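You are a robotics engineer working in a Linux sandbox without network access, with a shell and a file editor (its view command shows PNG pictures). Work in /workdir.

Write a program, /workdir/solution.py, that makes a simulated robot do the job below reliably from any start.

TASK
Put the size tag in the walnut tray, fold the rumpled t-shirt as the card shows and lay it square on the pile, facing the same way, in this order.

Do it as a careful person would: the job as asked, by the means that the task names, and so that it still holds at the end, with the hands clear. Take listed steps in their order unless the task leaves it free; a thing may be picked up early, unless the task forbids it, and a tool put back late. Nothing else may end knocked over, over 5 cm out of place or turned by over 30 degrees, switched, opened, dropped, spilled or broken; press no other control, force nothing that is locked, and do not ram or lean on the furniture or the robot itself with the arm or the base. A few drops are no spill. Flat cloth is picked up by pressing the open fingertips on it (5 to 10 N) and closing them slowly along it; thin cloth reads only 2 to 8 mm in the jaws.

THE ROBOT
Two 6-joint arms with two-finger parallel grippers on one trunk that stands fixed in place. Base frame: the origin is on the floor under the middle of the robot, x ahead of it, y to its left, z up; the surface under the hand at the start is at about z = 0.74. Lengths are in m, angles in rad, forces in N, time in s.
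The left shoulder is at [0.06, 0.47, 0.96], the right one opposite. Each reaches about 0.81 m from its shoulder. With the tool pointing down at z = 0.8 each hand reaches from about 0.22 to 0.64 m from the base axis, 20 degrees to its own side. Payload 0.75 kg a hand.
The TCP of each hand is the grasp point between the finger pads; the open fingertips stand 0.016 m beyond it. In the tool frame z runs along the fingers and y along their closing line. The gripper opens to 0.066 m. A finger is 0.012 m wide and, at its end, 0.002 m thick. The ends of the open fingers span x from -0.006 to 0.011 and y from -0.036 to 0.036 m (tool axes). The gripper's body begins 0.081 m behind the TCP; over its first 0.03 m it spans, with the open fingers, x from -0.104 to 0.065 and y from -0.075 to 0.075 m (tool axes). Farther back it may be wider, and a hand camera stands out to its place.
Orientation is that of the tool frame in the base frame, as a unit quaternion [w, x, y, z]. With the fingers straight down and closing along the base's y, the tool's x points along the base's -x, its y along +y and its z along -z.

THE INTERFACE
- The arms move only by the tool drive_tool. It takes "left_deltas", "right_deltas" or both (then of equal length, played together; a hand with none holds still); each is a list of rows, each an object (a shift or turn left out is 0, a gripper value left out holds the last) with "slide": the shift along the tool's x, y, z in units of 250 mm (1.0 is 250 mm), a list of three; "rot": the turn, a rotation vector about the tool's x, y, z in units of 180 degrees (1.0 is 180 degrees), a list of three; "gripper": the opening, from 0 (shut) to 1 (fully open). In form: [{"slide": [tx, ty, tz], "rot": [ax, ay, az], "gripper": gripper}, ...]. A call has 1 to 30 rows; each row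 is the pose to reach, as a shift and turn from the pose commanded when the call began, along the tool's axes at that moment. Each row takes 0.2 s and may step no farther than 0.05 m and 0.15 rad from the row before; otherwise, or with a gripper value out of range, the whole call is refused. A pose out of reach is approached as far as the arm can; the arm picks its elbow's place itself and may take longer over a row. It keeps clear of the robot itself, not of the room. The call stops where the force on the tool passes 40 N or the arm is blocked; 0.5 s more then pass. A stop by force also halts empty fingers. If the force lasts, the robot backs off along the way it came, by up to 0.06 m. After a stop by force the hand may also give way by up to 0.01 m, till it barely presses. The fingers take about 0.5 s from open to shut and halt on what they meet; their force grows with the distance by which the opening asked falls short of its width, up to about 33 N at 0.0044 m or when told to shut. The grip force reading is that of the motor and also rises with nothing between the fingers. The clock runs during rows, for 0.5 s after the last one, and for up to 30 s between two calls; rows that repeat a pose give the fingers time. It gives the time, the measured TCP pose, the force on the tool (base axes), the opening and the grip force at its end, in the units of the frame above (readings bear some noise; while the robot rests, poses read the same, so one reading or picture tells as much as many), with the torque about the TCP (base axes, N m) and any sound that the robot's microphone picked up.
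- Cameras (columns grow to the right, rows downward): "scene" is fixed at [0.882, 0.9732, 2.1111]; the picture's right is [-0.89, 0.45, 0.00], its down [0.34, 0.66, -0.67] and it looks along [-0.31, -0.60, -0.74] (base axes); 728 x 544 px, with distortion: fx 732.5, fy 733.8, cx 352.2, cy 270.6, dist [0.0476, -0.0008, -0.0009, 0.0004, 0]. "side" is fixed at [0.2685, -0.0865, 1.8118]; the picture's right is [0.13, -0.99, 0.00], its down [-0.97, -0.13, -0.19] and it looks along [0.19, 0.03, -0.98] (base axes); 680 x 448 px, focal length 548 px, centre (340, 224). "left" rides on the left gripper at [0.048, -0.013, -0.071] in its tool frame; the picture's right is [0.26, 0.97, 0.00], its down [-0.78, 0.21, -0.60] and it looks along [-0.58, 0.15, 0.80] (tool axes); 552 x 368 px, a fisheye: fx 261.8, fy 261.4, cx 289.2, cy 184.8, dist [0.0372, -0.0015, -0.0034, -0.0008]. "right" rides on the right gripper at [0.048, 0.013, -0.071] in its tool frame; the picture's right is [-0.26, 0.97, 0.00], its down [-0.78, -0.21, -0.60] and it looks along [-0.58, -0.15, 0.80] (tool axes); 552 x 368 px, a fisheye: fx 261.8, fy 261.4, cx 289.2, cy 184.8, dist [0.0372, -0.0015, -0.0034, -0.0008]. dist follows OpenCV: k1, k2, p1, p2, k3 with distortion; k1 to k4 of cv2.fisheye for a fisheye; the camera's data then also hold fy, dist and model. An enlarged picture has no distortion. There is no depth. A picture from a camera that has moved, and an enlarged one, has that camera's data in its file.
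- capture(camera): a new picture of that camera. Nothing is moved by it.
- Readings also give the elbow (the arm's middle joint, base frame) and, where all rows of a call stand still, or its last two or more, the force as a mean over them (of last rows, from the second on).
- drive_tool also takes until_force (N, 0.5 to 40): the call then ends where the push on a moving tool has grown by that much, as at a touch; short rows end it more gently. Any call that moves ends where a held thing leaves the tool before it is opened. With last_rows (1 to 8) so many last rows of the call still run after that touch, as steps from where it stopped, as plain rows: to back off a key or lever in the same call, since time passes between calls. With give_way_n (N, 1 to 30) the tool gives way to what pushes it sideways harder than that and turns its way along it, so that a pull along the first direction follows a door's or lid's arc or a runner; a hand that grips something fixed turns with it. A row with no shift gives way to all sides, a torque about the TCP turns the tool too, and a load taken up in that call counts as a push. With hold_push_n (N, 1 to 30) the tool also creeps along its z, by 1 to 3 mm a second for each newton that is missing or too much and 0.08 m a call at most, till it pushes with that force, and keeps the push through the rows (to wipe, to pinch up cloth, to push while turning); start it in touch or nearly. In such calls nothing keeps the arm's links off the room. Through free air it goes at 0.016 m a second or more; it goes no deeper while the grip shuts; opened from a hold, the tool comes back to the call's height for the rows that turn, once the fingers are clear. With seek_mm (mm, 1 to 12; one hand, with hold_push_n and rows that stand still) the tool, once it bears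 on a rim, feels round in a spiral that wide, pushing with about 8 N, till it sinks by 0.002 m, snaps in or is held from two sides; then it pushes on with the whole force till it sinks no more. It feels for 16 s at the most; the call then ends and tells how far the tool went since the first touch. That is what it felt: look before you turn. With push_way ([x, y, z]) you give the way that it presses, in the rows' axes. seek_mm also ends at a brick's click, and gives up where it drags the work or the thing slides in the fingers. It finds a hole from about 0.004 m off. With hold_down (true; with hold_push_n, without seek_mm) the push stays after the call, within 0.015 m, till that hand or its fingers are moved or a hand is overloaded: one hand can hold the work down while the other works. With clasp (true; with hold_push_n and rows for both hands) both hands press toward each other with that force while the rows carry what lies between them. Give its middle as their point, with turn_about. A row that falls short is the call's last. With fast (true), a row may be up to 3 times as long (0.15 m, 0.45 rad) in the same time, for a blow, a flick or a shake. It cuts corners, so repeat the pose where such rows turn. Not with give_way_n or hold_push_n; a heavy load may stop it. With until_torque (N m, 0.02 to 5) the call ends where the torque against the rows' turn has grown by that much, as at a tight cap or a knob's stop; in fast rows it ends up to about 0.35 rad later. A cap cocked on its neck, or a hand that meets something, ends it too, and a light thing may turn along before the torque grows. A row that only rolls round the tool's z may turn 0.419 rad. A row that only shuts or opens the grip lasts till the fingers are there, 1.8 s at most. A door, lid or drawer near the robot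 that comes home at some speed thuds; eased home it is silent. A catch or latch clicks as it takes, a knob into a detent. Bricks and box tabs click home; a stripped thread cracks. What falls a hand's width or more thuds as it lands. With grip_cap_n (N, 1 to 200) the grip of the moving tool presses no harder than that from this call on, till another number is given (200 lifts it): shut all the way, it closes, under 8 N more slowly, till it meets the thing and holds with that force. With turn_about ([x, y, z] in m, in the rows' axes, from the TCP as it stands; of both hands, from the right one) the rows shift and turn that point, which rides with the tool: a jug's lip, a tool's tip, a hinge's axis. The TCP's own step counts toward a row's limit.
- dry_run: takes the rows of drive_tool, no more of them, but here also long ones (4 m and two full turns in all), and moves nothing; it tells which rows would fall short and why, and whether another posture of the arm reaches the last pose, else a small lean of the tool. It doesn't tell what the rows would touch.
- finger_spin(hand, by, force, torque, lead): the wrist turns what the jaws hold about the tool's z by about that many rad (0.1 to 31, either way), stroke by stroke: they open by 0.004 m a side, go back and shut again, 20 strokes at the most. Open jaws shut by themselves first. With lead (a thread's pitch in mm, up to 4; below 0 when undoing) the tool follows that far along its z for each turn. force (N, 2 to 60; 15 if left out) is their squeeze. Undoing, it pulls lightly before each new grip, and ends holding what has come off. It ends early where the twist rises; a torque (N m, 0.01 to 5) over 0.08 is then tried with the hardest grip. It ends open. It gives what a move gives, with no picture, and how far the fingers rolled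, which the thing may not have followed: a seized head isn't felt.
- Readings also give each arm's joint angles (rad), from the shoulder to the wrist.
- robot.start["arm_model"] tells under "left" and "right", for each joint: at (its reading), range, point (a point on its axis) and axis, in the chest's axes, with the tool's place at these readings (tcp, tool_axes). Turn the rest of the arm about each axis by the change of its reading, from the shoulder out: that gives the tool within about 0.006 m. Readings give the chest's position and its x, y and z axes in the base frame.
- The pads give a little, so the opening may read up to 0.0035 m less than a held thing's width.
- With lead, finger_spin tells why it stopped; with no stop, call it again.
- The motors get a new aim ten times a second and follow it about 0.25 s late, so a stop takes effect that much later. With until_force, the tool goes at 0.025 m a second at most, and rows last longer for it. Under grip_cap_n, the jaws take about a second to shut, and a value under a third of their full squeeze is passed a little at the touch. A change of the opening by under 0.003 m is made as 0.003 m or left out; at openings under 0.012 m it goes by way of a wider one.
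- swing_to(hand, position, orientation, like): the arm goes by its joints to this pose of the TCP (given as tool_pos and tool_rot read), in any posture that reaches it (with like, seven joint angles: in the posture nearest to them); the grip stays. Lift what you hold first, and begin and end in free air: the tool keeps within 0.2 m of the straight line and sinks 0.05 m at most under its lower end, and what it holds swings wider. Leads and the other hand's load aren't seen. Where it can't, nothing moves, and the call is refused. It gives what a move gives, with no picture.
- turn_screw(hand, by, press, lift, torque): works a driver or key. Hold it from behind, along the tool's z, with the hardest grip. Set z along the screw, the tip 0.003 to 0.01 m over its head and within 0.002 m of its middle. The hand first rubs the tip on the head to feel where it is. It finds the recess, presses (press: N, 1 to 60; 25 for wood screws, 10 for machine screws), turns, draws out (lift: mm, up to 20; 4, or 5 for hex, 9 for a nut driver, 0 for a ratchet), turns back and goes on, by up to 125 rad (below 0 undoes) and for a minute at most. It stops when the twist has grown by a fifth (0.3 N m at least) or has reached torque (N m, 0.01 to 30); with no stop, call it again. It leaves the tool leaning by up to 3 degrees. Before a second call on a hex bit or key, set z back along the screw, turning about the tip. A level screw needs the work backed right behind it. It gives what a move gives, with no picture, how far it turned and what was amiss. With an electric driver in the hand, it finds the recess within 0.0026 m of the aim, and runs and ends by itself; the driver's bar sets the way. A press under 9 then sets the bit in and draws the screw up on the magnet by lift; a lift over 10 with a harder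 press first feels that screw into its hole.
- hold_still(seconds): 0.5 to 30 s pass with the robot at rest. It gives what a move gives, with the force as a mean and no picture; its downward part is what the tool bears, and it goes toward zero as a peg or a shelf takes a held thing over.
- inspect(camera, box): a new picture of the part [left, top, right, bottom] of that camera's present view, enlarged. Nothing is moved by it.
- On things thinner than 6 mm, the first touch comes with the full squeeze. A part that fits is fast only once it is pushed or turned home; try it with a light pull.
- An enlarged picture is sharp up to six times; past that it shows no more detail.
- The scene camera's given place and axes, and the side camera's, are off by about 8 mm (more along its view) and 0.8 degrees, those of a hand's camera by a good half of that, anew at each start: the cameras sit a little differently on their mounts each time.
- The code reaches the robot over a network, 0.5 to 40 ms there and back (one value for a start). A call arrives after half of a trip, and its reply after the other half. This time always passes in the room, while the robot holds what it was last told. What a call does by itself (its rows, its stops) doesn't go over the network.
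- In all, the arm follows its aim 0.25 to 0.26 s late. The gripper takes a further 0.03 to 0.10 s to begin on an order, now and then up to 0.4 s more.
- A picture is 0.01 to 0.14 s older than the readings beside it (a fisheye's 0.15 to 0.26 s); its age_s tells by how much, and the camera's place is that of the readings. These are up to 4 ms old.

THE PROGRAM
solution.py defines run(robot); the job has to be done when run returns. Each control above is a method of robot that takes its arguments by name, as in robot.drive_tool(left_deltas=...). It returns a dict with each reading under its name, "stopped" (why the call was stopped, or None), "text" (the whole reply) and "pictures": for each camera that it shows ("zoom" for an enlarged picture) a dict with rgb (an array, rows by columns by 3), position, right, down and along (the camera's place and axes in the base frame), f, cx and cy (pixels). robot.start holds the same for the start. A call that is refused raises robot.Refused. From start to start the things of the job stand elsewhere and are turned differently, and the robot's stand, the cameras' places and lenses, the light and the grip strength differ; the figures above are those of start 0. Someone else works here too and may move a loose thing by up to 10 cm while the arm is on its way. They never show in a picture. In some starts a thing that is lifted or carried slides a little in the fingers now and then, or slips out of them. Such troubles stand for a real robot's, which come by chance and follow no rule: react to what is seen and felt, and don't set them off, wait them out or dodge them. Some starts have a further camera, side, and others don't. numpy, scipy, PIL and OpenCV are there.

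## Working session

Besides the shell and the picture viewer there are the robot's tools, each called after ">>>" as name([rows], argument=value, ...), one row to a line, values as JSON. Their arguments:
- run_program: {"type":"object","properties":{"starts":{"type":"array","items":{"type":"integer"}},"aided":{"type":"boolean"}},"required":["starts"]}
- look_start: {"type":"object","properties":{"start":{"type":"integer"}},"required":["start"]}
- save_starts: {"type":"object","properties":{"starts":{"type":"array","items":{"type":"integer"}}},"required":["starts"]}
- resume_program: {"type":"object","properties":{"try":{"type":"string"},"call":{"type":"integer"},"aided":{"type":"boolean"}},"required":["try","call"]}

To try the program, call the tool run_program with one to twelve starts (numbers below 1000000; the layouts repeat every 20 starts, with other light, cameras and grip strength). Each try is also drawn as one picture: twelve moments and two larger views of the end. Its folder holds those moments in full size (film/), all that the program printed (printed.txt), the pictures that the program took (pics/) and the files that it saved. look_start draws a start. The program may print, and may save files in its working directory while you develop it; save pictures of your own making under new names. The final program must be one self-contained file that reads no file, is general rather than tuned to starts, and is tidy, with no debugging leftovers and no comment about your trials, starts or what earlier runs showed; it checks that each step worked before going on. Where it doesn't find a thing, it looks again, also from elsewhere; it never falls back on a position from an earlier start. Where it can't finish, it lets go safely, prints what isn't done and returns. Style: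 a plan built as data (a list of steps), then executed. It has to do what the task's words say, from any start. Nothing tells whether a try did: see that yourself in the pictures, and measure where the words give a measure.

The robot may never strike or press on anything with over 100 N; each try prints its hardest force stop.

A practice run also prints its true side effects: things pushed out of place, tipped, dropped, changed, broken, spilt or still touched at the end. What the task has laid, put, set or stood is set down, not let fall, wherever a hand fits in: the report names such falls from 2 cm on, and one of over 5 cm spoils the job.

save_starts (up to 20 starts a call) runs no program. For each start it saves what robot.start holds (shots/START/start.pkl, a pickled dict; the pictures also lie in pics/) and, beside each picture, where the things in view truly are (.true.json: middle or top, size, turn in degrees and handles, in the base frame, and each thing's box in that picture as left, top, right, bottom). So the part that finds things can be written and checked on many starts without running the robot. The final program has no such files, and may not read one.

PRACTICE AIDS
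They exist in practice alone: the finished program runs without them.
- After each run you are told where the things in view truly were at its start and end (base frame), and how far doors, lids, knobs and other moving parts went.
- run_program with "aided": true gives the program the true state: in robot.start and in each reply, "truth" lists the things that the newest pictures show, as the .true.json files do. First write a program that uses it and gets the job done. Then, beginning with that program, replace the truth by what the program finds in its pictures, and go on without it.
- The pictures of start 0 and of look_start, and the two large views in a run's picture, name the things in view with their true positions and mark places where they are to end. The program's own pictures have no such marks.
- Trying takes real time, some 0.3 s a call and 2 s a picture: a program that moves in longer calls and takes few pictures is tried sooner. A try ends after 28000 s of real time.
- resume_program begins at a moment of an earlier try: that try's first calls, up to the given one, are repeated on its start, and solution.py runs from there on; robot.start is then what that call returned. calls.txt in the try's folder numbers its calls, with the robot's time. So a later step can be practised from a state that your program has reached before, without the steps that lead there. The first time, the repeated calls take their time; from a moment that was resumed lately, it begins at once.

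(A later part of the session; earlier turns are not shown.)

```bash
cd /workdir/dev; wc -l parts/*.py; cat parts/70_fold.py
```

```text
  170 parts/10_geometry.py
  100 parts/20_views.py
   92 parts/30_map.py
  156 parts/35_find.py
   98 parts/36_shirt.py
  168 parts/40_body.py
  105 parts/50_cloth.py
  156 parts/55_scene.py
  298 parts/60_things.py
  153 parts/70_fold.py
   70 parts/80_plan.py
    4 parts/99_dev.py
 1570 total
# ---------------------------------------------------------------- folding the shirt

HALFWAY, FIRST_SIDE, SECOND_SIDE = -0.208, -0.1, 0.088
LAST_FOLD = [(0.017, 0.36), (0.002, 0.31), (-0.063, 0.245), (-0.098, 0.198), (-0.195, 0.198), (-0.185, 0.171), (-0.185, 0.171)]
LAST_FOLD += [(-0.145, 0.166), (-0.085, 0.116), (-0.037, 0.066), (0, 0.028)]


def frame_of_shirt(scene):
    if scene.shirt is None or scene.shirt.frame is None:
        raise Failed("the shirt's print doesn't show")
    return scene.shirt.frame


def turn_over(scene, span, room):
    """Lifts the shirt by what both hands hold, so that it hangs out, and lays it away from the robot over this much room."""
    y = scene.middle()
    far = min(scene.farthest(y), 0.06 + np.sqrt(0.705**2 - (0.47 + y - span / 2) ** 2))
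    x = max(min(far, 0.655), scene.edge + room)
    course = [(min(out, far - x), up) for out, up in lay_course(0.39, x - 0.245)]
    drape(scene.body, vec(x, y), np.pi / 2, vec(1, 0), course, span=span)
    scene.body.let_go(HANDS, 0.45)


def pull_by_corners(scene, side=0.0):
    """Takes the shirt by two corners on the near side, or on the side that is turned from it by some angle."""
    tips = [(Box((0, 0), side).local(xy), angle, (xy + 0.012 * way(inward), inward)) for xy, inward, angle in scene.shirt.tips]
    pairs = [(a, b) for a, b in product(tips, tips) if a[0][1] - b[0][1] > 0.08]
    for a, b in sorted(pairs, key=lambda p: p[1][0][1] - p[0][0][1] + 1.5 * (p[0][0][0] + p[1][0][0]) + 0.05 * (p[0][1] + p[1][1])):
        spots = {"left": a[2], "right": b[2]}
        if pinch_poses(scene.body, spots, TABLE, 0.55, -side):
            TRACE("corners", spots)
            pinch(scene.body, spots, grip=0.55, turning=-side)
            return turn_over(scene, 0.31, 0.39)
    raise Failed("the shirt shows no two corners within reach")


def pull_by_shoulders(scene):
    shirt = scene.shirt
    across = 0.11 if shirt.lower_edge()[0] < -0.28 else 0.072
    spots = {hand: (shirt.shoulder(-SIGN[hand], across), shirt.frame.angle + np.pi / 2) for hand in HANDS}
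    pinch(scene.body, spots, grip=0.45, turning=wrap(np.pi - shirt.frame.angle))
    turn_over(scene, max(np.linalg.norm(spots["left"][0] - spots["right"][0]) + 0.008, 2 * across), 0.43)


def spread(scene):
    """Each turn shakes out the end that hangs down. Taken by its hem, the shirt comes to lie face up, the collar near."""
    scene.body.room.pop("heap", None)
    if scene.shirt is None:
        scene.see_shirt(np.clip(scene.heap[:, 1].mean(), -0.08, 0.08))
    frame = scene.shirt.frame
    if frame is None:
        pull_by_corners(scene)
    elif abs(wrap(frame.angle - np.pi)) < 1.9:
        pull_by_shoulders(scene)
    else:
        pull_by_corners(scene, frame.angle - np.copysign(np.pi / 2, frame.angle))


def flat(shirt):
    if shirt.frame is None or abs(wrap(shirt.frame.angle - np.pi)) > 0.6:
        return False
    return shirt.covers(HALFWAY, vec(-0.135, 0.135)) and shirt.distortion < 0.25 and shirt.lower_edge()[0] < -0.385


def is_spread(scene):
    scene.see_shirt(scene.middle())
    return flat(scene.shirt)


def fold_hem(scene):
    """Lifts the shirt along its waist and lays it down doubled, the hem under the collar."""
    body, frame = scene.body, frame_of_shirt(scene)
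    spots = {hand: (frame.world(HALFWAY - SIGN[hand] * 0.0045, -SIGN[hand] * 0.13), frame.angle + np.pi / 2) for hand in HANDS}
    pinch(body, spots, grip=0.42, least=0.002)
    drape(body, vec(max(0.52, scene.edge + 0.26), scene.middle()), np.pi / 2, vec(1, 0), lay_course(0.21, drag=0.05))
    body.let_go(HANDS, 0.35, vec(0.025, 0))


def doubled(shirt, longest=0.226):
    if shirt.frame is None:
        return False
    place, slope, stray = shirt.lower_edge()
    return 0.187 < -place < longest and abs(slope) < 0.25 and stray < 0.013


def hem_folded(scene):
    scene.see_shirt(scene.middle())
    return doubled(scene.shirt)


def seam_of(shirt, across):
    """Where to pinch along a side fold, so that both hands get all layers: by the collar, and by the lower edge."""
    fold = shirt.lower_edge()[0]
    return min(-0.034, 2 * fold - HEM - 0.013, shirt.extent(across)[1] - 0.016), shirt.extent(0.96 * across)[0] + 0.018


def seam_spots(frame, across, seam):
    return {hand: (frame.world(along, across), frame.angle) for hand, along in zip(("right", "left"), seam)}


def pinch_seam(body, frame, across, seam, turning):
    TRACE("seam", across, seam)
    pinch(body, seam_spots(frame, across, seam), TABLE, 0.72, turning, least=0.004)


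def squared(shirt):
    """The shirt's frame, turned halfway to its lower edge."""
    angle = shirt.frame.angle - 0.5 * shirt.lower_edge()[1]
    return shirt.frame.moved(shirt.frame.world(*PRINT_MIDDLE) - PRINT_MIDDLE[0] * way(angle), angle)


def fold_side(scene):
    """Lifts the shirt along one side's fold, turns it and lays it down with that side and sleeve underneath."""
    body, _ = scene.body, frame_of_shirt(scene)
    seam = seam_of(scene.shirt, FIRST_SIDE)
    pinch_seam(body, squared(scene.shirt), FIRST_SIDE, seam, np.pi / 2)
    x, y = max(0.285, scene.edge + 0.02), 0.065 + (seam[0] - seam[1]) / 2
    course = lay_course(0.3, min(scene.farthest(y), 0.6) - x, 0.03, 0.024)
    drape(body, vec(x, y), np.pi / 2, vec(-1, 0), course)
    body.let_go(HANDS, 0.4, vec(-0.025, 0))


def side_folded(scene):
    scene.see_shirt(0.08)
    shirt = scene.shirt
    return doubled(shirt, 0.236) and shirt.covers(-0.11, vec(-0.07, 0.12)) and abs(wrap(shirt.frame.angle + np.pi / 2)) < 0.7


def lay_on_pile(scene):
    """Lifts the shirt along the other side's fold and lays it on the pile in a Z: side and sleeve first, the front over them."""
    body, pile = scene.body, scene.pile
    scene.see_shirt(0.03)
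    shirt, _ = scene.shirt, frame_of_shirt(scene)
    seam, frame = seam_of(shirt, SECOND_SIDE), squared(shirt)
    middle = (shirt.lower_edge()[0] + max(shirt.extent(across)[1] for across in (-0.054, 0, 0.054))) / 2
    along = np.mean(seam) + 0.3 * PILE_NECK - 0.7 * middle
    TRACE("along", round(middle, 4), round(along - np.mean(seam), 4))
    pinch_seam(body, frame, SECOND_SIDE, seam, wrap(pile.angle - frame.angle))
    drape(body, pile.world(along, 0.068), pile.angle + np.pi, pile.axes[1], LAST_FOLD, PILE_TOP, step=0.024)
    body.let_go(HANDS, 0.4, 0.02 * pile.axes[1])


def lies_square(scene):
    pile = scene.pile
    packet = scene.on_pile(scene.close_up(pile.middle, PACKET_TOP), PACKET_TOP, 0.08)
    if packet is None or packet.frame is None:
        return False
    scene.under_print, scene.print_height = Box(packet.frame.local(pile.middle), wrap(pile.angle - packet.frame.angle)), PACKET_TOP
    offset, beyond = pile.local(packet.frame.world(*PRINT_MIDDLE)) - PRINT_MIDDLE - (PILE_NECK, 0), pile.distance(packet.outline).max()
    TRACE("see", "laid", packet, offset, np.degrees(scene.under_print.angle), beyond)
    return np.abs(offset).max() < 0.025 and abs(scene.under_print.angle) < 0.14 and beyond < 0.045
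```

```bash
cd /workdir/dev; diff parts_027/70_fold.py parts/70_fold.py; cat parts/80_plan.py; cat parts/99_dev.py; cat exp028.py
```

```text
3c3
< HALFWAY, FIRST_SIDE, SECOND_SIDE = -0.203, -0.1, 0.088
---
> HALFWAY, FIRST_SIDE, SECOND_SIDE = -0.208, -0.1, 0.088
14,16c14,26
< def pull_by_corners(scene):
<     """Takes two corners on the near side and lays the shirt out away from the robot, which turns it over."""
<     body, y, tips = scene.body, scene.middle(), scene.shirt.tips
---
> def turn_over(scene, span, room):
>     """Lifts the shirt by what both hands hold, so that it hangs out, and lays it away from the robot over this much room."""
>     y = scene.middle()
>     far = min(scene.farthest(y), 0.06 + np.sqrt(0.705**2 - (0.47 + y - span / 2) ** 2))
>     x = max(min(far, 0.655), scene.edge + room)
>     course = [(min(out, far - x), up) for out, up in lay_course(0.39, x - 0.245)]
>     drape(scene.body, vec(x, y), np.pi / 2, vec(1, 0), course, span=span)
>     scene.body.let_go(HANDS, 0.45)
> 
> 
> def pull_by_corners(scene, side=0.0):
>     """Takes the shirt by two corners on the near side, or on the side that is turned from it by some angle."""
>     tips = [(Box((0, 0), side).local(xy), angle, (xy + 0.012 * way(inward), inward)) for xy, inward, angle in scene.shirt.tips]
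18,21c28,30
<     pairs.sort(key=lambda p: p[1][0][1] - p[0][0][1] + 1.5 * (p[0][0][0] + p[1][0][0]) + 0.05 * (p[0][2] + p[1][2]))
<     for pair in pairs:
<         spots = {hand: (xy + 0.012 * way(inward), inward) for hand, (xy, inward, _) in zip(HANDS, pair)}
<         if pinch_poses(body, spots, TABLE, 0.55):
---
>     for a, b in sorted(pairs, key=lambda p: p[1][0][1] - p[0][0][1] + 1.5 * (p[0][0][0] + p[1][0][0]) + 0.05 * (p[0][1] + p[1][1])):
>         spots = {"left": a[2], "right": b[2]}
>         if pinch_poses(scene.body, spots, TABLE, 0.55, -side):
23,26c32,33
<             pinch(body, spots, grip=0.55)
<             x = min(max(0.655, scene.edge + 0.4), scene.farthest(y))
<             drape(body, vec(x, y), np.pi / 2, vec(1, 0), lay_course(0.39, x - 0.245), span=0.31)
<             return body.let_go(HANDS, 0.45)
---
>             pinch(scene.body, spots, grip=0.55, turning=-side)
>             return turn_over(scene, 0.31, 0.39)
31,32c38
<     """Lifts the shirt by its shoulders, so that it hangs out, and lays it down with the collar towards the robot."""
<     body, shirt, y = scene.body, scene.shirt, scene.middle()
---
>     shirt = scene.shirt
35,39c41,42
<     pinch(body, spots, grip=0.45, turning=wrap(np.pi - shirt.frame.angle))
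<     far = min(scene.farthest(y), 0.68)
<     x, span = max(0.25, far - 0.39, scene.edge + 0.05), max(np.linalg.norm(spots["left"][0] - spots["right"][0]) + 0.008, 2 * across)
<     drape(body, vec(x, y), np.pi / 2, vec(-1, 0), lay_course(0.385, far - x), span=span)
<     body.let_go(HANDS, 0.35, vec(-0.025, 0))
---
>     pinch(scene.body, spots, grip=0.45, turning=wrap(np.pi - shirt.frame.angle))
>     turn_over(scene, max(np.linalg.norm(spots["left"][0] - spots["right"][0]) + 0.008, 2 * across), 0.43)
42a46
>     """Each turn shakes out the end that hangs down. Taken by its hem, the shirt comes to lie face up, the collar near."""
47c51,53
<     if frame and abs(wrap(frame.angle - np.pi)) < 1.9:
---
>     if frame is None:
>         pull_by_corners(scene)
>     elif abs(wrap(frame.angle - np.pi)) < 1.9:
50c56
<         pull_by_corners(scene)
---
>         pull_by_corners(scene, frame.angle - np.copysign(np.pi / 2, frame.angle))
77c83
<     return 0.187 < -place < longest and abs(slope) < 0.2 and stray < 0.013
---
>     return 0.187 < -place < longest and abs(slope) < 0.25 and stray < 0.013
120c126
<     return doubled(shirt, 0.23) and shirt.covers(-0.11, vec(-0.07, 0.12)) and abs(wrap(shirt.frame.angle + np.pi / 2)) < 0.7
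---
>     return doubled(shirt, 0.236) and shirt.covers(-0.11, vec(-0.07, 0.12)) and abs(wrap(shirt.frame.angle + np.pi / 2)) < 0.7
# ---------------------------------------------------------------- the plan


def all_found(scene):
    return None not in (scene.tag, scene.tray, scene.pile) and scene.heap is not None


def park(scene):
    scene.views([{}])


def parked(scene):
    return all(scene.body.pose(hand)[2] > CARRYING for hand in HANDS)


# A step whose check fails is taken again until its tries are used up, or gives way to another if what it needs no longer holds.
Step = namedtuple("Step", "key goal action check tries needs otherwise", defaults=[lambda scene: True, None])
PLAN = [
    Step("survey", "find the tag, the tray, the shirt and the pile", Scene.survey, all_found, 3),
    Step("pass", "bring the size tag within reach of the tray", pass_tag, tag_within_reach, 4),
    Step("stow", "put the size tag in the tray", stow_tag, tag_stowed, 4, lambda scene: hand_for_tray(scene, scene.tag), "pass"),
    Step("clear", "slide the tray aside", move_tray_aside, tray_aside, 3),
    Step("spread", "spread the shirt", spread, is_spread, 10),
    Step("hem", "fold the hem to the collar", fold_hem, hem_folded, 3, lambda scene: flat(scene.shirt), "spread"),
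    Step("side", "fold one side and sleeve in", fold_side, side_folded, 3, lambda scene: doubled(scene.shirt), "spread"),
    Step("fetch", "bring the pile within reach of both hands", fetch_pile, pile_fetched, 5),
    Step("lay", "fold the other side in and lay the shirt square on the pile", lay_on_pile, lies_square, 3, side_folded, "pile"),
    Step("pile", "put the pile back in its place", return_pile, pile_back, 5),
    Step("tray", "put the tray back in its place", move_tray_back, tray_back, 3),
    Step("park", "take the hands clear", park, parked, 2),
]


def get_clear(body):
    """After a step that broke off: opens what is shut and lifts what is low."""
    low = [hand for hand in HANDS if body.pose(hand)[2] < CARRYING - 0.03 or body.grips[hand] == 0]
    if low:
        body.let_go(low, 0.8)


def attempt(work, scene, goal):
    """What a piece of work gives, or None if it broke off."""
    troubles = (Failed, scene.body.robot.Refused)
    try:
        return work(scene)
    except troubles as trouble:
        print(f"Trying to {goal}: {trouble}.")
        with suppress(*troubles):
            get_clear(scene.body)
        return None


def run(robot):
    scene, keys = Scene(Body(robot)), [step.key for step in PLAN]
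    failures, done, index = Counter(), {}, 0
    while index < len(PLAN):
        step = PLAN[index]
        TRACE("step", step.key, scene.body.state["clock"])
        attempt(step.action, scene, step.goal)
        done[step.key] = attempt(step.check, scene, step.goal)
        TRACE("result", step.key, bool(done[step.key]))
        failures[step.key] += not done[step.key]
        if not done[step.key] and failures[step.key] < step.tries:
            index = index if attempt(step.needs, scene, step.goal) else keys.index(step.otherwise)
        elif all_found(scene):
            index += 1
        else:
            break
    left_undone = [step.goal for step in PLAN if not done.get(step.key)]
    print("Not done: " + "; ".join(left_undone) + "." if left_undone else "The job is done.")


def TRACE(*a):  # DEV
    pass  # DEV
import sys; sys.path.insert(0,'/workdir/dev')
import numpy as np, core as C
from core import *
from bench import bench, S, log
from exp025 import zoom
def setup(k):
    oldsq=C.lies_square
    def sq(scene):
        ok=oldsq(scene); scene.overhead(scene.pile.middle[1]); scene.views([{}]); zoom('laid',scene.pile.middle); return ok
    def park(scene): C.park(scene); scene.views([{'right':pose_at((0.33,-0.1),1.05,0.3)}]); zoom('end',scene.pile.middle)
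    C.PLAN[:]=[s._replace(check=sq) if s.key=='lay' else s._replace(action=park) if s.key=='park' else s for s in C.PLAN]
S.cap=3900
def run(robot): bench(robot,setup)
```

```bash
cd /workdir/dev; cat parts/40_body.py parts/50_cloth.py parts/36_shirt.py
```

```text
# ---------------------------------------------------------------- moving


class Body:
    """Moves both hands through true poses, clear of each other and of the room, and takes their pictures."""

    LEANS = np.mgrid[-22:23, -22:23].reshape(2, -1).T * 0.06
    LEANS = np.pad(LEANS[np.argsort(np.linalg.norm(LEANS, axis=1))], ((0, 0), (4, 0)))

    def __init__(self, robot):
        self.robot, self.state = robot, robot.start
        self.arms = {hand: Arm(hand) for hand in HANDS}
        self.asked = {hand: self.reading(hand) for hand in HANDS}
        self.grips = {hand: 1.0 for hand in HANDS}
        self.unsure = set()
        self.room = {"stand": (Box((-0.2, 0), 0, (0.77, 2)), 0.835), "table": (Box((0, 0), 0, (4, 4)), TABLE)}

    def reading(self, hand):
        return np.array(self.state[hand + "_tool_pos"], float), from_quaternion(self.state[hand + "_tool_rot"])

    def pose(self, hand):
        return self.arms[hand].true_pose(*self.reading(hand))

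    def aim(self, hand):
        return self.arms[hand].true_pose(*self.asked[hand])

    def opening(self, hand):
        return self.state[hand + "_opening"]

    def view(self, hand):
        return View(hand, self.arms[hand], self.robot.capture(camera=hand)["pictures"][hand], *self.reading(hand))

    def clear(self, poses, grip):
        middles, radii = hand_balls(poses, grip)
        gaps = [np.hypot(np.maximum(box.distance(middles[..., :2]), 0), np.maximum(middles[..., 2] - top, 0)) for box, top in self.room.values()]
        return (np.min(gaps, axis=0) > radii + 0.003).all(-1)

    def fits(self, hand, poses, grip):
        return self.arms[hand].reaches(poses) & self.clear(poses, grip)

    def eased(self, hand, pose, grip):
        """The pose with the least further lean that brings it within reach and clear of the room, or None."""
        for leans in np.split(self.LEANS, [1, 120, 600]):
            good = self.fits(hand, pose + leans, grip)
            if good.any():
                return pose + leans[good.argmax()]
        return None

    def move(self, ways, grip=None, step=0.045, rest=0):
        """Takes each hand through its poses, all in step. False if the robot stopped on the way."""
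        width = max(self.grips[hand] for hand in ways) if grip is None else grip
        rows, last = [], {hand: self.aim(hand) for hand in ways}
        for goals in zip(*ways.values()):
            goals = dict(zip(ways, goals))
            rows += [self._settled(wanted, width) for wanted in self._between(last, goals, step)]
            last = goals
        return self._drive(rows + rows[-1:] * rest, grip)

    def nudge(self, poses, step=0.007):
        """A short, slow move straight to these poses, for working in touch."""
        return self._drive(self._between({hand: self.aim(hand) for hand in poses}, poses, step), None)

    def arrive(self, hand, pose, grip=None):
        """Comes down onto a pose, making up for the arm's sag."""
        if not self.move({hand: [shifted(pose, 0.045 * UP), shifted(pose, 0.022 * UP)]}, grip):
            return False
        return self.nudge({hand: shifted(pose, self.aim(hand)[:3] - self.pose(hand)[:3])}, 0.008)

    def skim(self, hand, poses):
        """Goes through poses just above the table, making up for the arm's sag; after a stop, once more and slowly."""
        poses = shifted(poses, (self.aim(hand) - self.pose(hand))[2] * UP)
        TRACE("skim", round(1000 * (self.pose(hand)[2] - TABLE - 0.016 * np.cos(np.linalg.norm(self.pose(hand)[4:])) - 0.006 * np.sin(np.linalg.norm(self.pose(hand)[4:])))))
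        return any(self.move({hand: list(poses)}, step=step) for step in (0.03, 0.01))

    def alone(self, hand, pose, grip):
        """Takes one hand to a pose while the other gets out of its way."""
        return self.move({h: [pose if h == hand else mirrored(h, *PARKED)] for h in HANDS}, grip, rest=1)

    def set_grip(self, hands, grip):
        return self._drive([{hand: self.aim(hand) for hand in hands}], grip)

    def let_go(self, hands, grip, wipe=None):
        """Opens, strokes pinched cloth flat by wipe, and draws back along the fingers."""
        self.set_grip(hands, grip)
        if wipe is not None:
            self.move({h: [shifted(self.aim(h), at(wipe, 0.003))] for h in hands}, step=0.02)
        backs = {h: backed(self.aim(h), 0.03) for h in hands}
        self.move({h: [back, shifted(back, 0.08 * UP)] for h, back in backs.items()})

    def _settled(self, wanted, grip):
        """The wanted poses, leaning as far as reach, the room and the other hand make it needful."""
        poses = {hand: wanted[hand] if hand in wanted else self.aim(hand) for hand in HANDS}
        across = np.r_[np.zeros(4), unit(poses["right"][:2] - poses["left"][:2])]
        for lean in np.arange(0, 0.9, 0.06):
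            poses.update({hand: self.eased(hand, pose + SIGN[hand] * lean * across, grip) for hand, pose in wanted.items()})
            if any(pose is None for pose in poses.values()):
                break
            if hands_gap(poses["left"], poses["right"], grip) > 0.008:
                return {hand: poses[hand] for hand in wanted}
        raise Failed("no room or reach for " + " and ".join(f"the {h} hand at {np.round(p[:3], 2)}" for h, p in wanted.items()))

    @staticmethod
    def _between(start, end, step):
        spans = {hand: end[hand] - start[hand] for hand in end}
        count = max(max(np.linalg.norm(s[:3]) / step, np.linalg.norm(s[3:]) / 0.13) for s in spans.values())
        count = max(1, int(np.ceil(count)))
        return [{hand: start[hand] + i / count * span for hand, span in spans.items()} for i in range(1, count + 1)]

    def _drive(self, rows, grip):
        """Sends rows of true poses, split where a step would be too long for the robot."""
        path = [{hand: self.asked[hand] for hand in rows[0]}]
        for row in rows:
            start, end = path[-1], {hand: self.arms[hand].frame_to_ask(pose) for hand, pose in row.items()}
            hops = {hand: (end[hand][0] - pos, rotvec_of(rot.T @ end[hand][1])) for hand, (pos, rot) in start.items()}
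            count = 1 + int(max(max(np.linalg.norm(d) / 0.0495, np.linalg.norm(r) / 0.149) for d, r in hops.values()))
            for part in np.arange(1, count + 1) / count:
                path.append({h: (start[h][0] + part * d, start[h][1] @ turn(part * r)) for h, (d, r) in hops.items()})
        return all(self._call(path[i : i + 30], grip) for i in range(1, len(path), 30))

    def _call(self, path, grip):
        calls = {}
        for hand in path[0]:
            pos, rot = self.asked[hand]
            frames = [row[hand] for row in path]
            deltas = [{"slide": (rot.T @ (p - pos) / 0.25).tolist(), "rot": (rotvec_of(rot.T @ r) / np.pi).tolist()} for p, r in frames]
            calls[hand + "_deltas"] = deltas if grip is None else [dict(delta, gripper=float(grip)) for delta in deltas]
            self.grips[hand] = self.grips[hand] if grip is None else grip
        self.state = self.robot.drive_tool(**calls)
        astray = any(np.linalg.norm(self.reading(hand)[0] - pos) > 0.035 for hand, (pos, _) in path[-1].items())
        if self.state["stopped"] or astray:
            self.asked.update({hand: self.reading(hand) for hand in path[-1]})
            self.unsure.update(path[-1])
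            return False
        self.asked.update(path[-1])
        return True

    def realign(self):
        """After a stop, makes the robot's commanded pose the one that is reckoned with here."""
        while self.unsure:
            hand = self.unsure.pop()
            pos, rot = self.asked[hand]
            quaternion = np.roll(Rotation.from_matrix(rot).as_quat(), 1)
            like = list(self.state[hand + "_joint angles"])
            with suppress(self.robot.Refused):
                self.state = self.robot.swing_to(hand=hand, position=pos.tolist(), orientation=quaternion.tolist(), like=like)


def mirrored(hand, x, y, z, yaw, lean, middle=0.0):
    """A pose given for the left hand, or its mirror image about y = middle for the right one."""
    s = SIGN[hand]
    return pose_at((x, middle + s * y), z, s * yaw, lean * way(s * yaw))


PARKED = (0.36, 0.36, 1.0, -0.7, 0.0)
OVERHEAD = [(0.33, 0.16, 1.09, -1.65, -0.2), (0.45, 0.15, 1.09, -1.55, 0.2)]
SURVEY = [
    (0.28, 0.14, 1.03, -0.4, -0.15),
    (0.40, 0.15, 1.08, -0.9, 0.0),
    (0.52, 0.14, 1.02, -0.5, 0.45),
    (0.40, 0.17, 0.95, -1.2, 0.1),
    (0.46, 0.30, 1.03, -0.9, 0.0),
    (0.44, 0.44, 1.08, 0.0, -0.05),
    (0.33, 0.36, 0.96, 0.3, 0.0),
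    (0.26, 0.44, 1.08, -0.1, -0.25),
    (0.30, 0.28, 1.10, -0.7, -0.35),
]


# ---------------------------------------------------------------- handling cloth


def level_poses(body, hand, xy, z, ridge, grip, turning=0.0):
    """Poses with both fingertips on a surface about xy, and how far each is from upright and from closing across ridge."""
    bearing = body.arms[hand].bearing(xy)
    yaw, lean = (a.ravel() for a in np.meshgrid(bearing + np.arange(-2.4, 2.41, 0.1), np.arange(-0.72, 0.9, 0.04)))
    poses = level(xy, z, yaw, lean)
    good = body.fits(hand, poses, grip) & body.arms[hand].reaches(shifted(poses, -0.012 * UP))
    cost = np.abs(wrap(yaw - ridge, np.pi)) + 0.5 * np.abs(lean) + 0.05 * np.abs(yaw - bearing)
    cost += np.maximum(np.abs(yaw + turning - bearing) - 2.2, 0)
    return poses[good], cost[good]


def pinch_poses(body, spots, z, grip, turning=0.0):
    """The best poses for pinching at each hand's spot (place, heading of the ridge to be raised), or None."""
    options = {hand: level_poses(body, hand, xy, z, ridge, grip, turning) for hand, (xy, ridge) in spots.items()}
    if any(len(cost) == 0 for _, cost in options.values()):
        return None
    if len(spots) == 1:
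        return {hand: poses[cost.argmin()] for hand, (poses, cost) in options.items()}
    (left, left_cost), (right, right_cost) = options["left"], options["right"]
    order = np.argsort(left_cost[:, None] ** 2 + right_cost**2, axis=None)[:60000]
    for chunk in np.array_split(order, 1 + len(order) // 1500):
        i, j = np.divmod(chunk, len(right))
        good = hands_gap(left[i], right[j], grip) > 0.016
        if good.any():
            return {"left": left[i[good.argmax()]], "right": right[j[good.argmax()]]}
    return None


def press_down(body, poses, grip, firm=0.0028):
    """Lowers the open fingertips from just above their poses until each hand bears on the surface."""
    body.move({h: [shifted(p, 0.04 * UP), shifted(p, 0.024 * UP), shifted(p, 0.008 * UP)] for h, p in poses.items()}, grip)
    goals = {h: shifted(p, body.aim(h)[:3] - body.pose(h)[:3] - 0.002 * UP) for h, p in poses.items()}
    for _ in range(4):
        before = {h: body.pose(h)[2] - body.aim(h)[2] for h in goals}
        if not body.nudge(goals):
            return
        lag = {h: body.pose(h)[2] - body.aim(h)[2] - before[h] for h in goals}
        TRACE("press", {h: (body.pose(h)[:3] - poses[h][:3], round(float(lag[h]), 4), body.state[h + "_force"]) for h in goals})
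        goals = {h: shifted(body.aim(h), -0.004 * UP) for h in goals if lag[h] < firm}
        if not goals:
            return


def pinch(body, spots, z=TABLE, grip=0.5, turning=0.0, least=0.0007):
    """Pinches the cloth at each hand's spot; a hand that gets less than least tries again, wider."""
    poses = pinch_poses(body, spots, z, grip, turning)
    if poses is None:
        raise Failed("the cloth lies out of reach")
    TRACE("poses", poses)
    body.move({h: [raised(p, z + 0.13)] for h, p in poses.items()}, grip)
    for attempt in range(3):
        press_down(body, poses, min(grip + 0.12 * attempt, 1.0), 0.0028 + 0.0006 * attempt)
        for _ in range(3):
            if body.set_grip(list(poses), 0.0) and all(body.opening(h) < 0.02 for h in poses):
                break
        TRACE("pinch", body.state["clock"], {h: (body.opening(h), body.pose(h)[:3] - poses[h][:3]) for h in poses})
        poses = {h: p for h, p in poses.items() if body.opening(h) < least}
        if not poses or attempt == 2:
            break
        body.set_grip(list(poses), grip)
        body.nudge({h: shifted(body.aim(h), 0.03 * UP) for h in poses}, 0.02)
    if any(body.opening(hand) < 0.0007 for hand in spots):
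        raise Failed("the fingers got no cloth")


def lay_course(length, room=1.0, drag=0.025, low=0.02):
    """Distances from the end and heights that lay hanging cloth out flat behind the hands."""
    course = [(0.95 * length + drag, length + 0.045), (0.86 * length + drag, length - 0.015), (0.66 * length + 0.7 * drag, 0.62 * length + 0.01)]
    course += [(0.29 * length, 0.19 * length + 0.012), (0.146 * length, low + 0.017), (0, low)]
    return [(-min(back, room), up) for back, up in course]


def drape(body, end, line, toward, course, z=TABLE, span=None, step=0.04):
    """Lifts the edge that both hands hold, turns it to the heading line (right hand to left) and takes it through a course."""
    taken, held = {h: body.aim(h) for h in HANDS}, {h: body.pose(h)[:2] for h in HANDS}
    start, first = heading(held["left"] - held["right"]), (held["left"] + held["right"]) / 2
    turning, half = wrap(line - start), np.linalg.norm(held["left"] - held["right"]) / 2
    span = half + 0.0045 if span is None else span / 2
    top, height = (first + end + course[0][0] * toward) / 2, z + course[0][1] + 0.015 - TABLE
    lift, lay = {}, {}
    for hand, pose in taken.items():
        side = SIGN[hand]
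        bearing = body.arms[hand].bearing(end + side * span * way(line))
        yaw = bearing + np.clip(pose[3] + turning - bearing, -2.3, 2.3)
        lift[hand] = [shifted(pose, 0.055 * UP)]
        for part, go, rise in ((0.0, 0.2, 0.55), (0.25, 0.6, 0.9), (1.0, 1.0, 1.0)):
            xy = first + go * (top - first) + side * (half + go * (span - half)) * way(start + part * turning)
            lift[hand].append(pose_at(xy, TABLE + rise * height, pose[3] + part * (yaw - pose[3]), (1 - go) * pose[4:]))
        lay[hand] = [pose_at(end + out * toward + side * span * way(line), z + up, yaw) for out, up in course]
    lifted = body.move({h: lift[h] + lay[h][:1] for h in HANDS}, step=0.04, rest=2)
    TRACE("lifted", lifted, [body.opening(h) for h in HANDS])
    if not lifted and body.pose("left")[2] < TABLE + 0.15:
        body.move({h: [shifted(pose, 0.015 * UP)] for h, pose in taken.items()}, step=0.02)
        raise Failed("the cloth could not be lifted")
    passed = 0
    for _ in range(3):
        if body.move({h: lay[h][passed:] for h in HANDS}, step=step):
            break
        passed = sum(z + up > body.pose("left")[2] for _, up in course[:-1])
    TRACE("draped", passed == 0, [body.opening(h) for h in HANDS], {h: body.pose(h) - lay[h][-1] for h in HANDS})


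# ---------------------------------------------------------------- the shirt

# The shirt's own frame: its origin is the back of the neck, "along" runs from the hem up, "across" to the left of that.
HEM, HALF_WIDTH, COLLAR_TIP = -0.415, 0.155, (0.0135, 0.054)
PRINT_MIDDLE = vec(-0.11, 0)
PRINT = [  # the signpost and its caption: along from and to, across from and to, how white
    (-0.165, -0.1455, -0.049, 0.049, 0.75),
    (-0.14, -0.132, -0.017, 0.017, 1),
    (-0.132, -0.0565, -0.004, 0.004, 1),
    (-0.1065, -0.0875, -0.0235, 0.036, 1),
    (-0.084, -0.063, -0.037, 0.0235, 1),
]


def print_model(points):
    """How white the print is at these points of the shirt's own frame."""
    along, across = np.moveaxis(points, -1, 0)
    depths = [np.minimum(np.minimum(along - a, b - along), np.minimum(across - c, d - across)) for a, b, c, d, _ in PRINT]
    return np.max([white[4] * np.clip(0.5 + depth / 0.005, 0, 1) for depth, white in zip(depths, PRINT)], axis=0)


def find_print(chart, mask):
    """The shirt's own frame as its print tells it, how well the print matches, and how much it is distorted."""
    grid = chart.grid
    green = np.median(chart.green[mask])
    ink = np.float32(np.clip((0.85 * green - chart.green) / (0.6 * green), 0, 1) * (grid.distance(mask) < -0.006))
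    ink = cv2.GaussianBlur(ink, (0, 0), 0.001 / grid.cell)
    middle = np.unravel_index(cv2.blur(ink, (int(0.12 / grid.cell),) * 2).argmax(), ink.shape)
    reach = int(0.08 / grid.cell)
    crop = tuple(slice(max(i - 2 * reach, 0), i + 2 * reach) for i in middle)
    offsets = np.dstack(np.mgrid[-reach : reach + 1, -reach : reach + 1]) * grid.cell
    best = (-np.inf, None, None)
    for angle in np.arange(0, 2 * np.pi, np.pi / 30):
        model = print_model(Box((0, 0), angle).local(offsets) + PRINT_MIDDLE)
        match = cv2.filter2D(ink[crop], -1, np.float32(model - 0.3), borderType=cv2.BORDER_CONSTANT)
        if match.max() > best[0]:
            best = (match.max(), grid.xy[crop][np.unravel_index(match.argmax(), match.shape)], angle)
    points = Grid((-0.064, 0.062), (-0.058, 0.059)).xy.reshape(-1, 2)
    model = print_model(points + PRINT_MIDDLE)
    upright = Box(best[1], best[2]).axes

    def seen(x):
        return grid.read(ink, best[1] + 0.05 * x[:2] + points @ (np.eye(2) + x[2:].reshape(2, 2)) @ upright)

    x = least_squares(lambda x: np.r_[seen(x - 1) - model, 6 * (x[2:] - 1)], np.ones(6), diff_step=0.01, max_nfev=20).x - 1
    (a, b), (c, d) = np.eye(2) + x[2:].reshape(2, 2)
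    frame = Box(best[1] + 0.05 * x[:2], wrap(best[2] + np.arctan2(b - c, a + d)))
    match = float(unit(seen(x) - seen(x).mean()) @ unit(model - model.mean()))
    return Box(frame.world(*-PRINT_MIDDLE), frame.angle), match, float(max(abs(a - 1), abs(d - 1), abs(b + c)))


class Shirt:
    """The shirt as it lies just now. Its frame is None unless the print shows."""

    def __init__(self, chart, mask):
        self.grid, self.mask, self.outline = chart.grid, mask, chart.grid.outline(mask)
        frame, self.match, self.distortion = find_print(chart, mask)
        self.frame = frame if self.match > 0.65 and self.distortion < 0.6 else None
        footprint = self.grid.blobs(self.grid.opened(chart.footprint & (self.grid.distance(mask) < 0.005), 0.002))
        self.tips = find_tips(self.grid, footprint[0] if footprint else mask)

    def __repr__(self):  # DEV
        try:  # DEV
            more = self.frame and (np.round(self.lower_edge(), 4), [round(1000 * self.extent(w)[1]) for w in (-0.08, 0, 0.08, 0.1, 0.12)])  # DEV
        except Failed:  # DEV
            more = "narrow"  # DEV
        return f"Shirt({self.match:.2f} {self.distortion:.2f} {self.frame} {more})"  # DEV

    def covers(self, along, across):
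        return bool((self.grid.read(self.mask, self.frame.world(along, across)) > 0.5).all())

    def extent(self, across):
        """From where to where the cloth reaches along the line at this distance from the middle."""
        along = np.arange(-0.5, 0.1, 0.001)
        along = along[self.grid.read(self.mask, self.frame.world(along, across)) > 0.5]
        if len(along) == 0:
            raise Failed("the shirt is not spread")
        return along[0], along[-1]

    def lower_edge(self, width=0.07):
        """The hem or fold across from the collar: its place, its slope, and how far it strays from straight."""
        across = np.linspace(-width, width, 19)
        along = np.array([self.extent(a)[0] for a in across])
        slope, place = np.polyfit(across, along, 1)
        return place, slope, np.abs(along - slope * across - place).max()

    def collar_tip(self, side):
        points, usual = self.frame.local(self.outline), vec(COLLAR_TIP[0], side * COLLAR_TIP[1])
        near = points[np.linalg.norm(points - usual, axis=1) < 0.025]
        return near[np.argmax(near @ (1, 0.2 * side))] if len(near) else usual

    def shoulder(self, side, across):
        """A spot just inside the shoulder's edge."""
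        tip = self.collar_tip(side)
        across = tip[1] + side * (across - COLLAR_TIP[1])
        return self.frame.world(min(self.extent(across)[1], tip[0] - 0.012) - 0.018, across)
```

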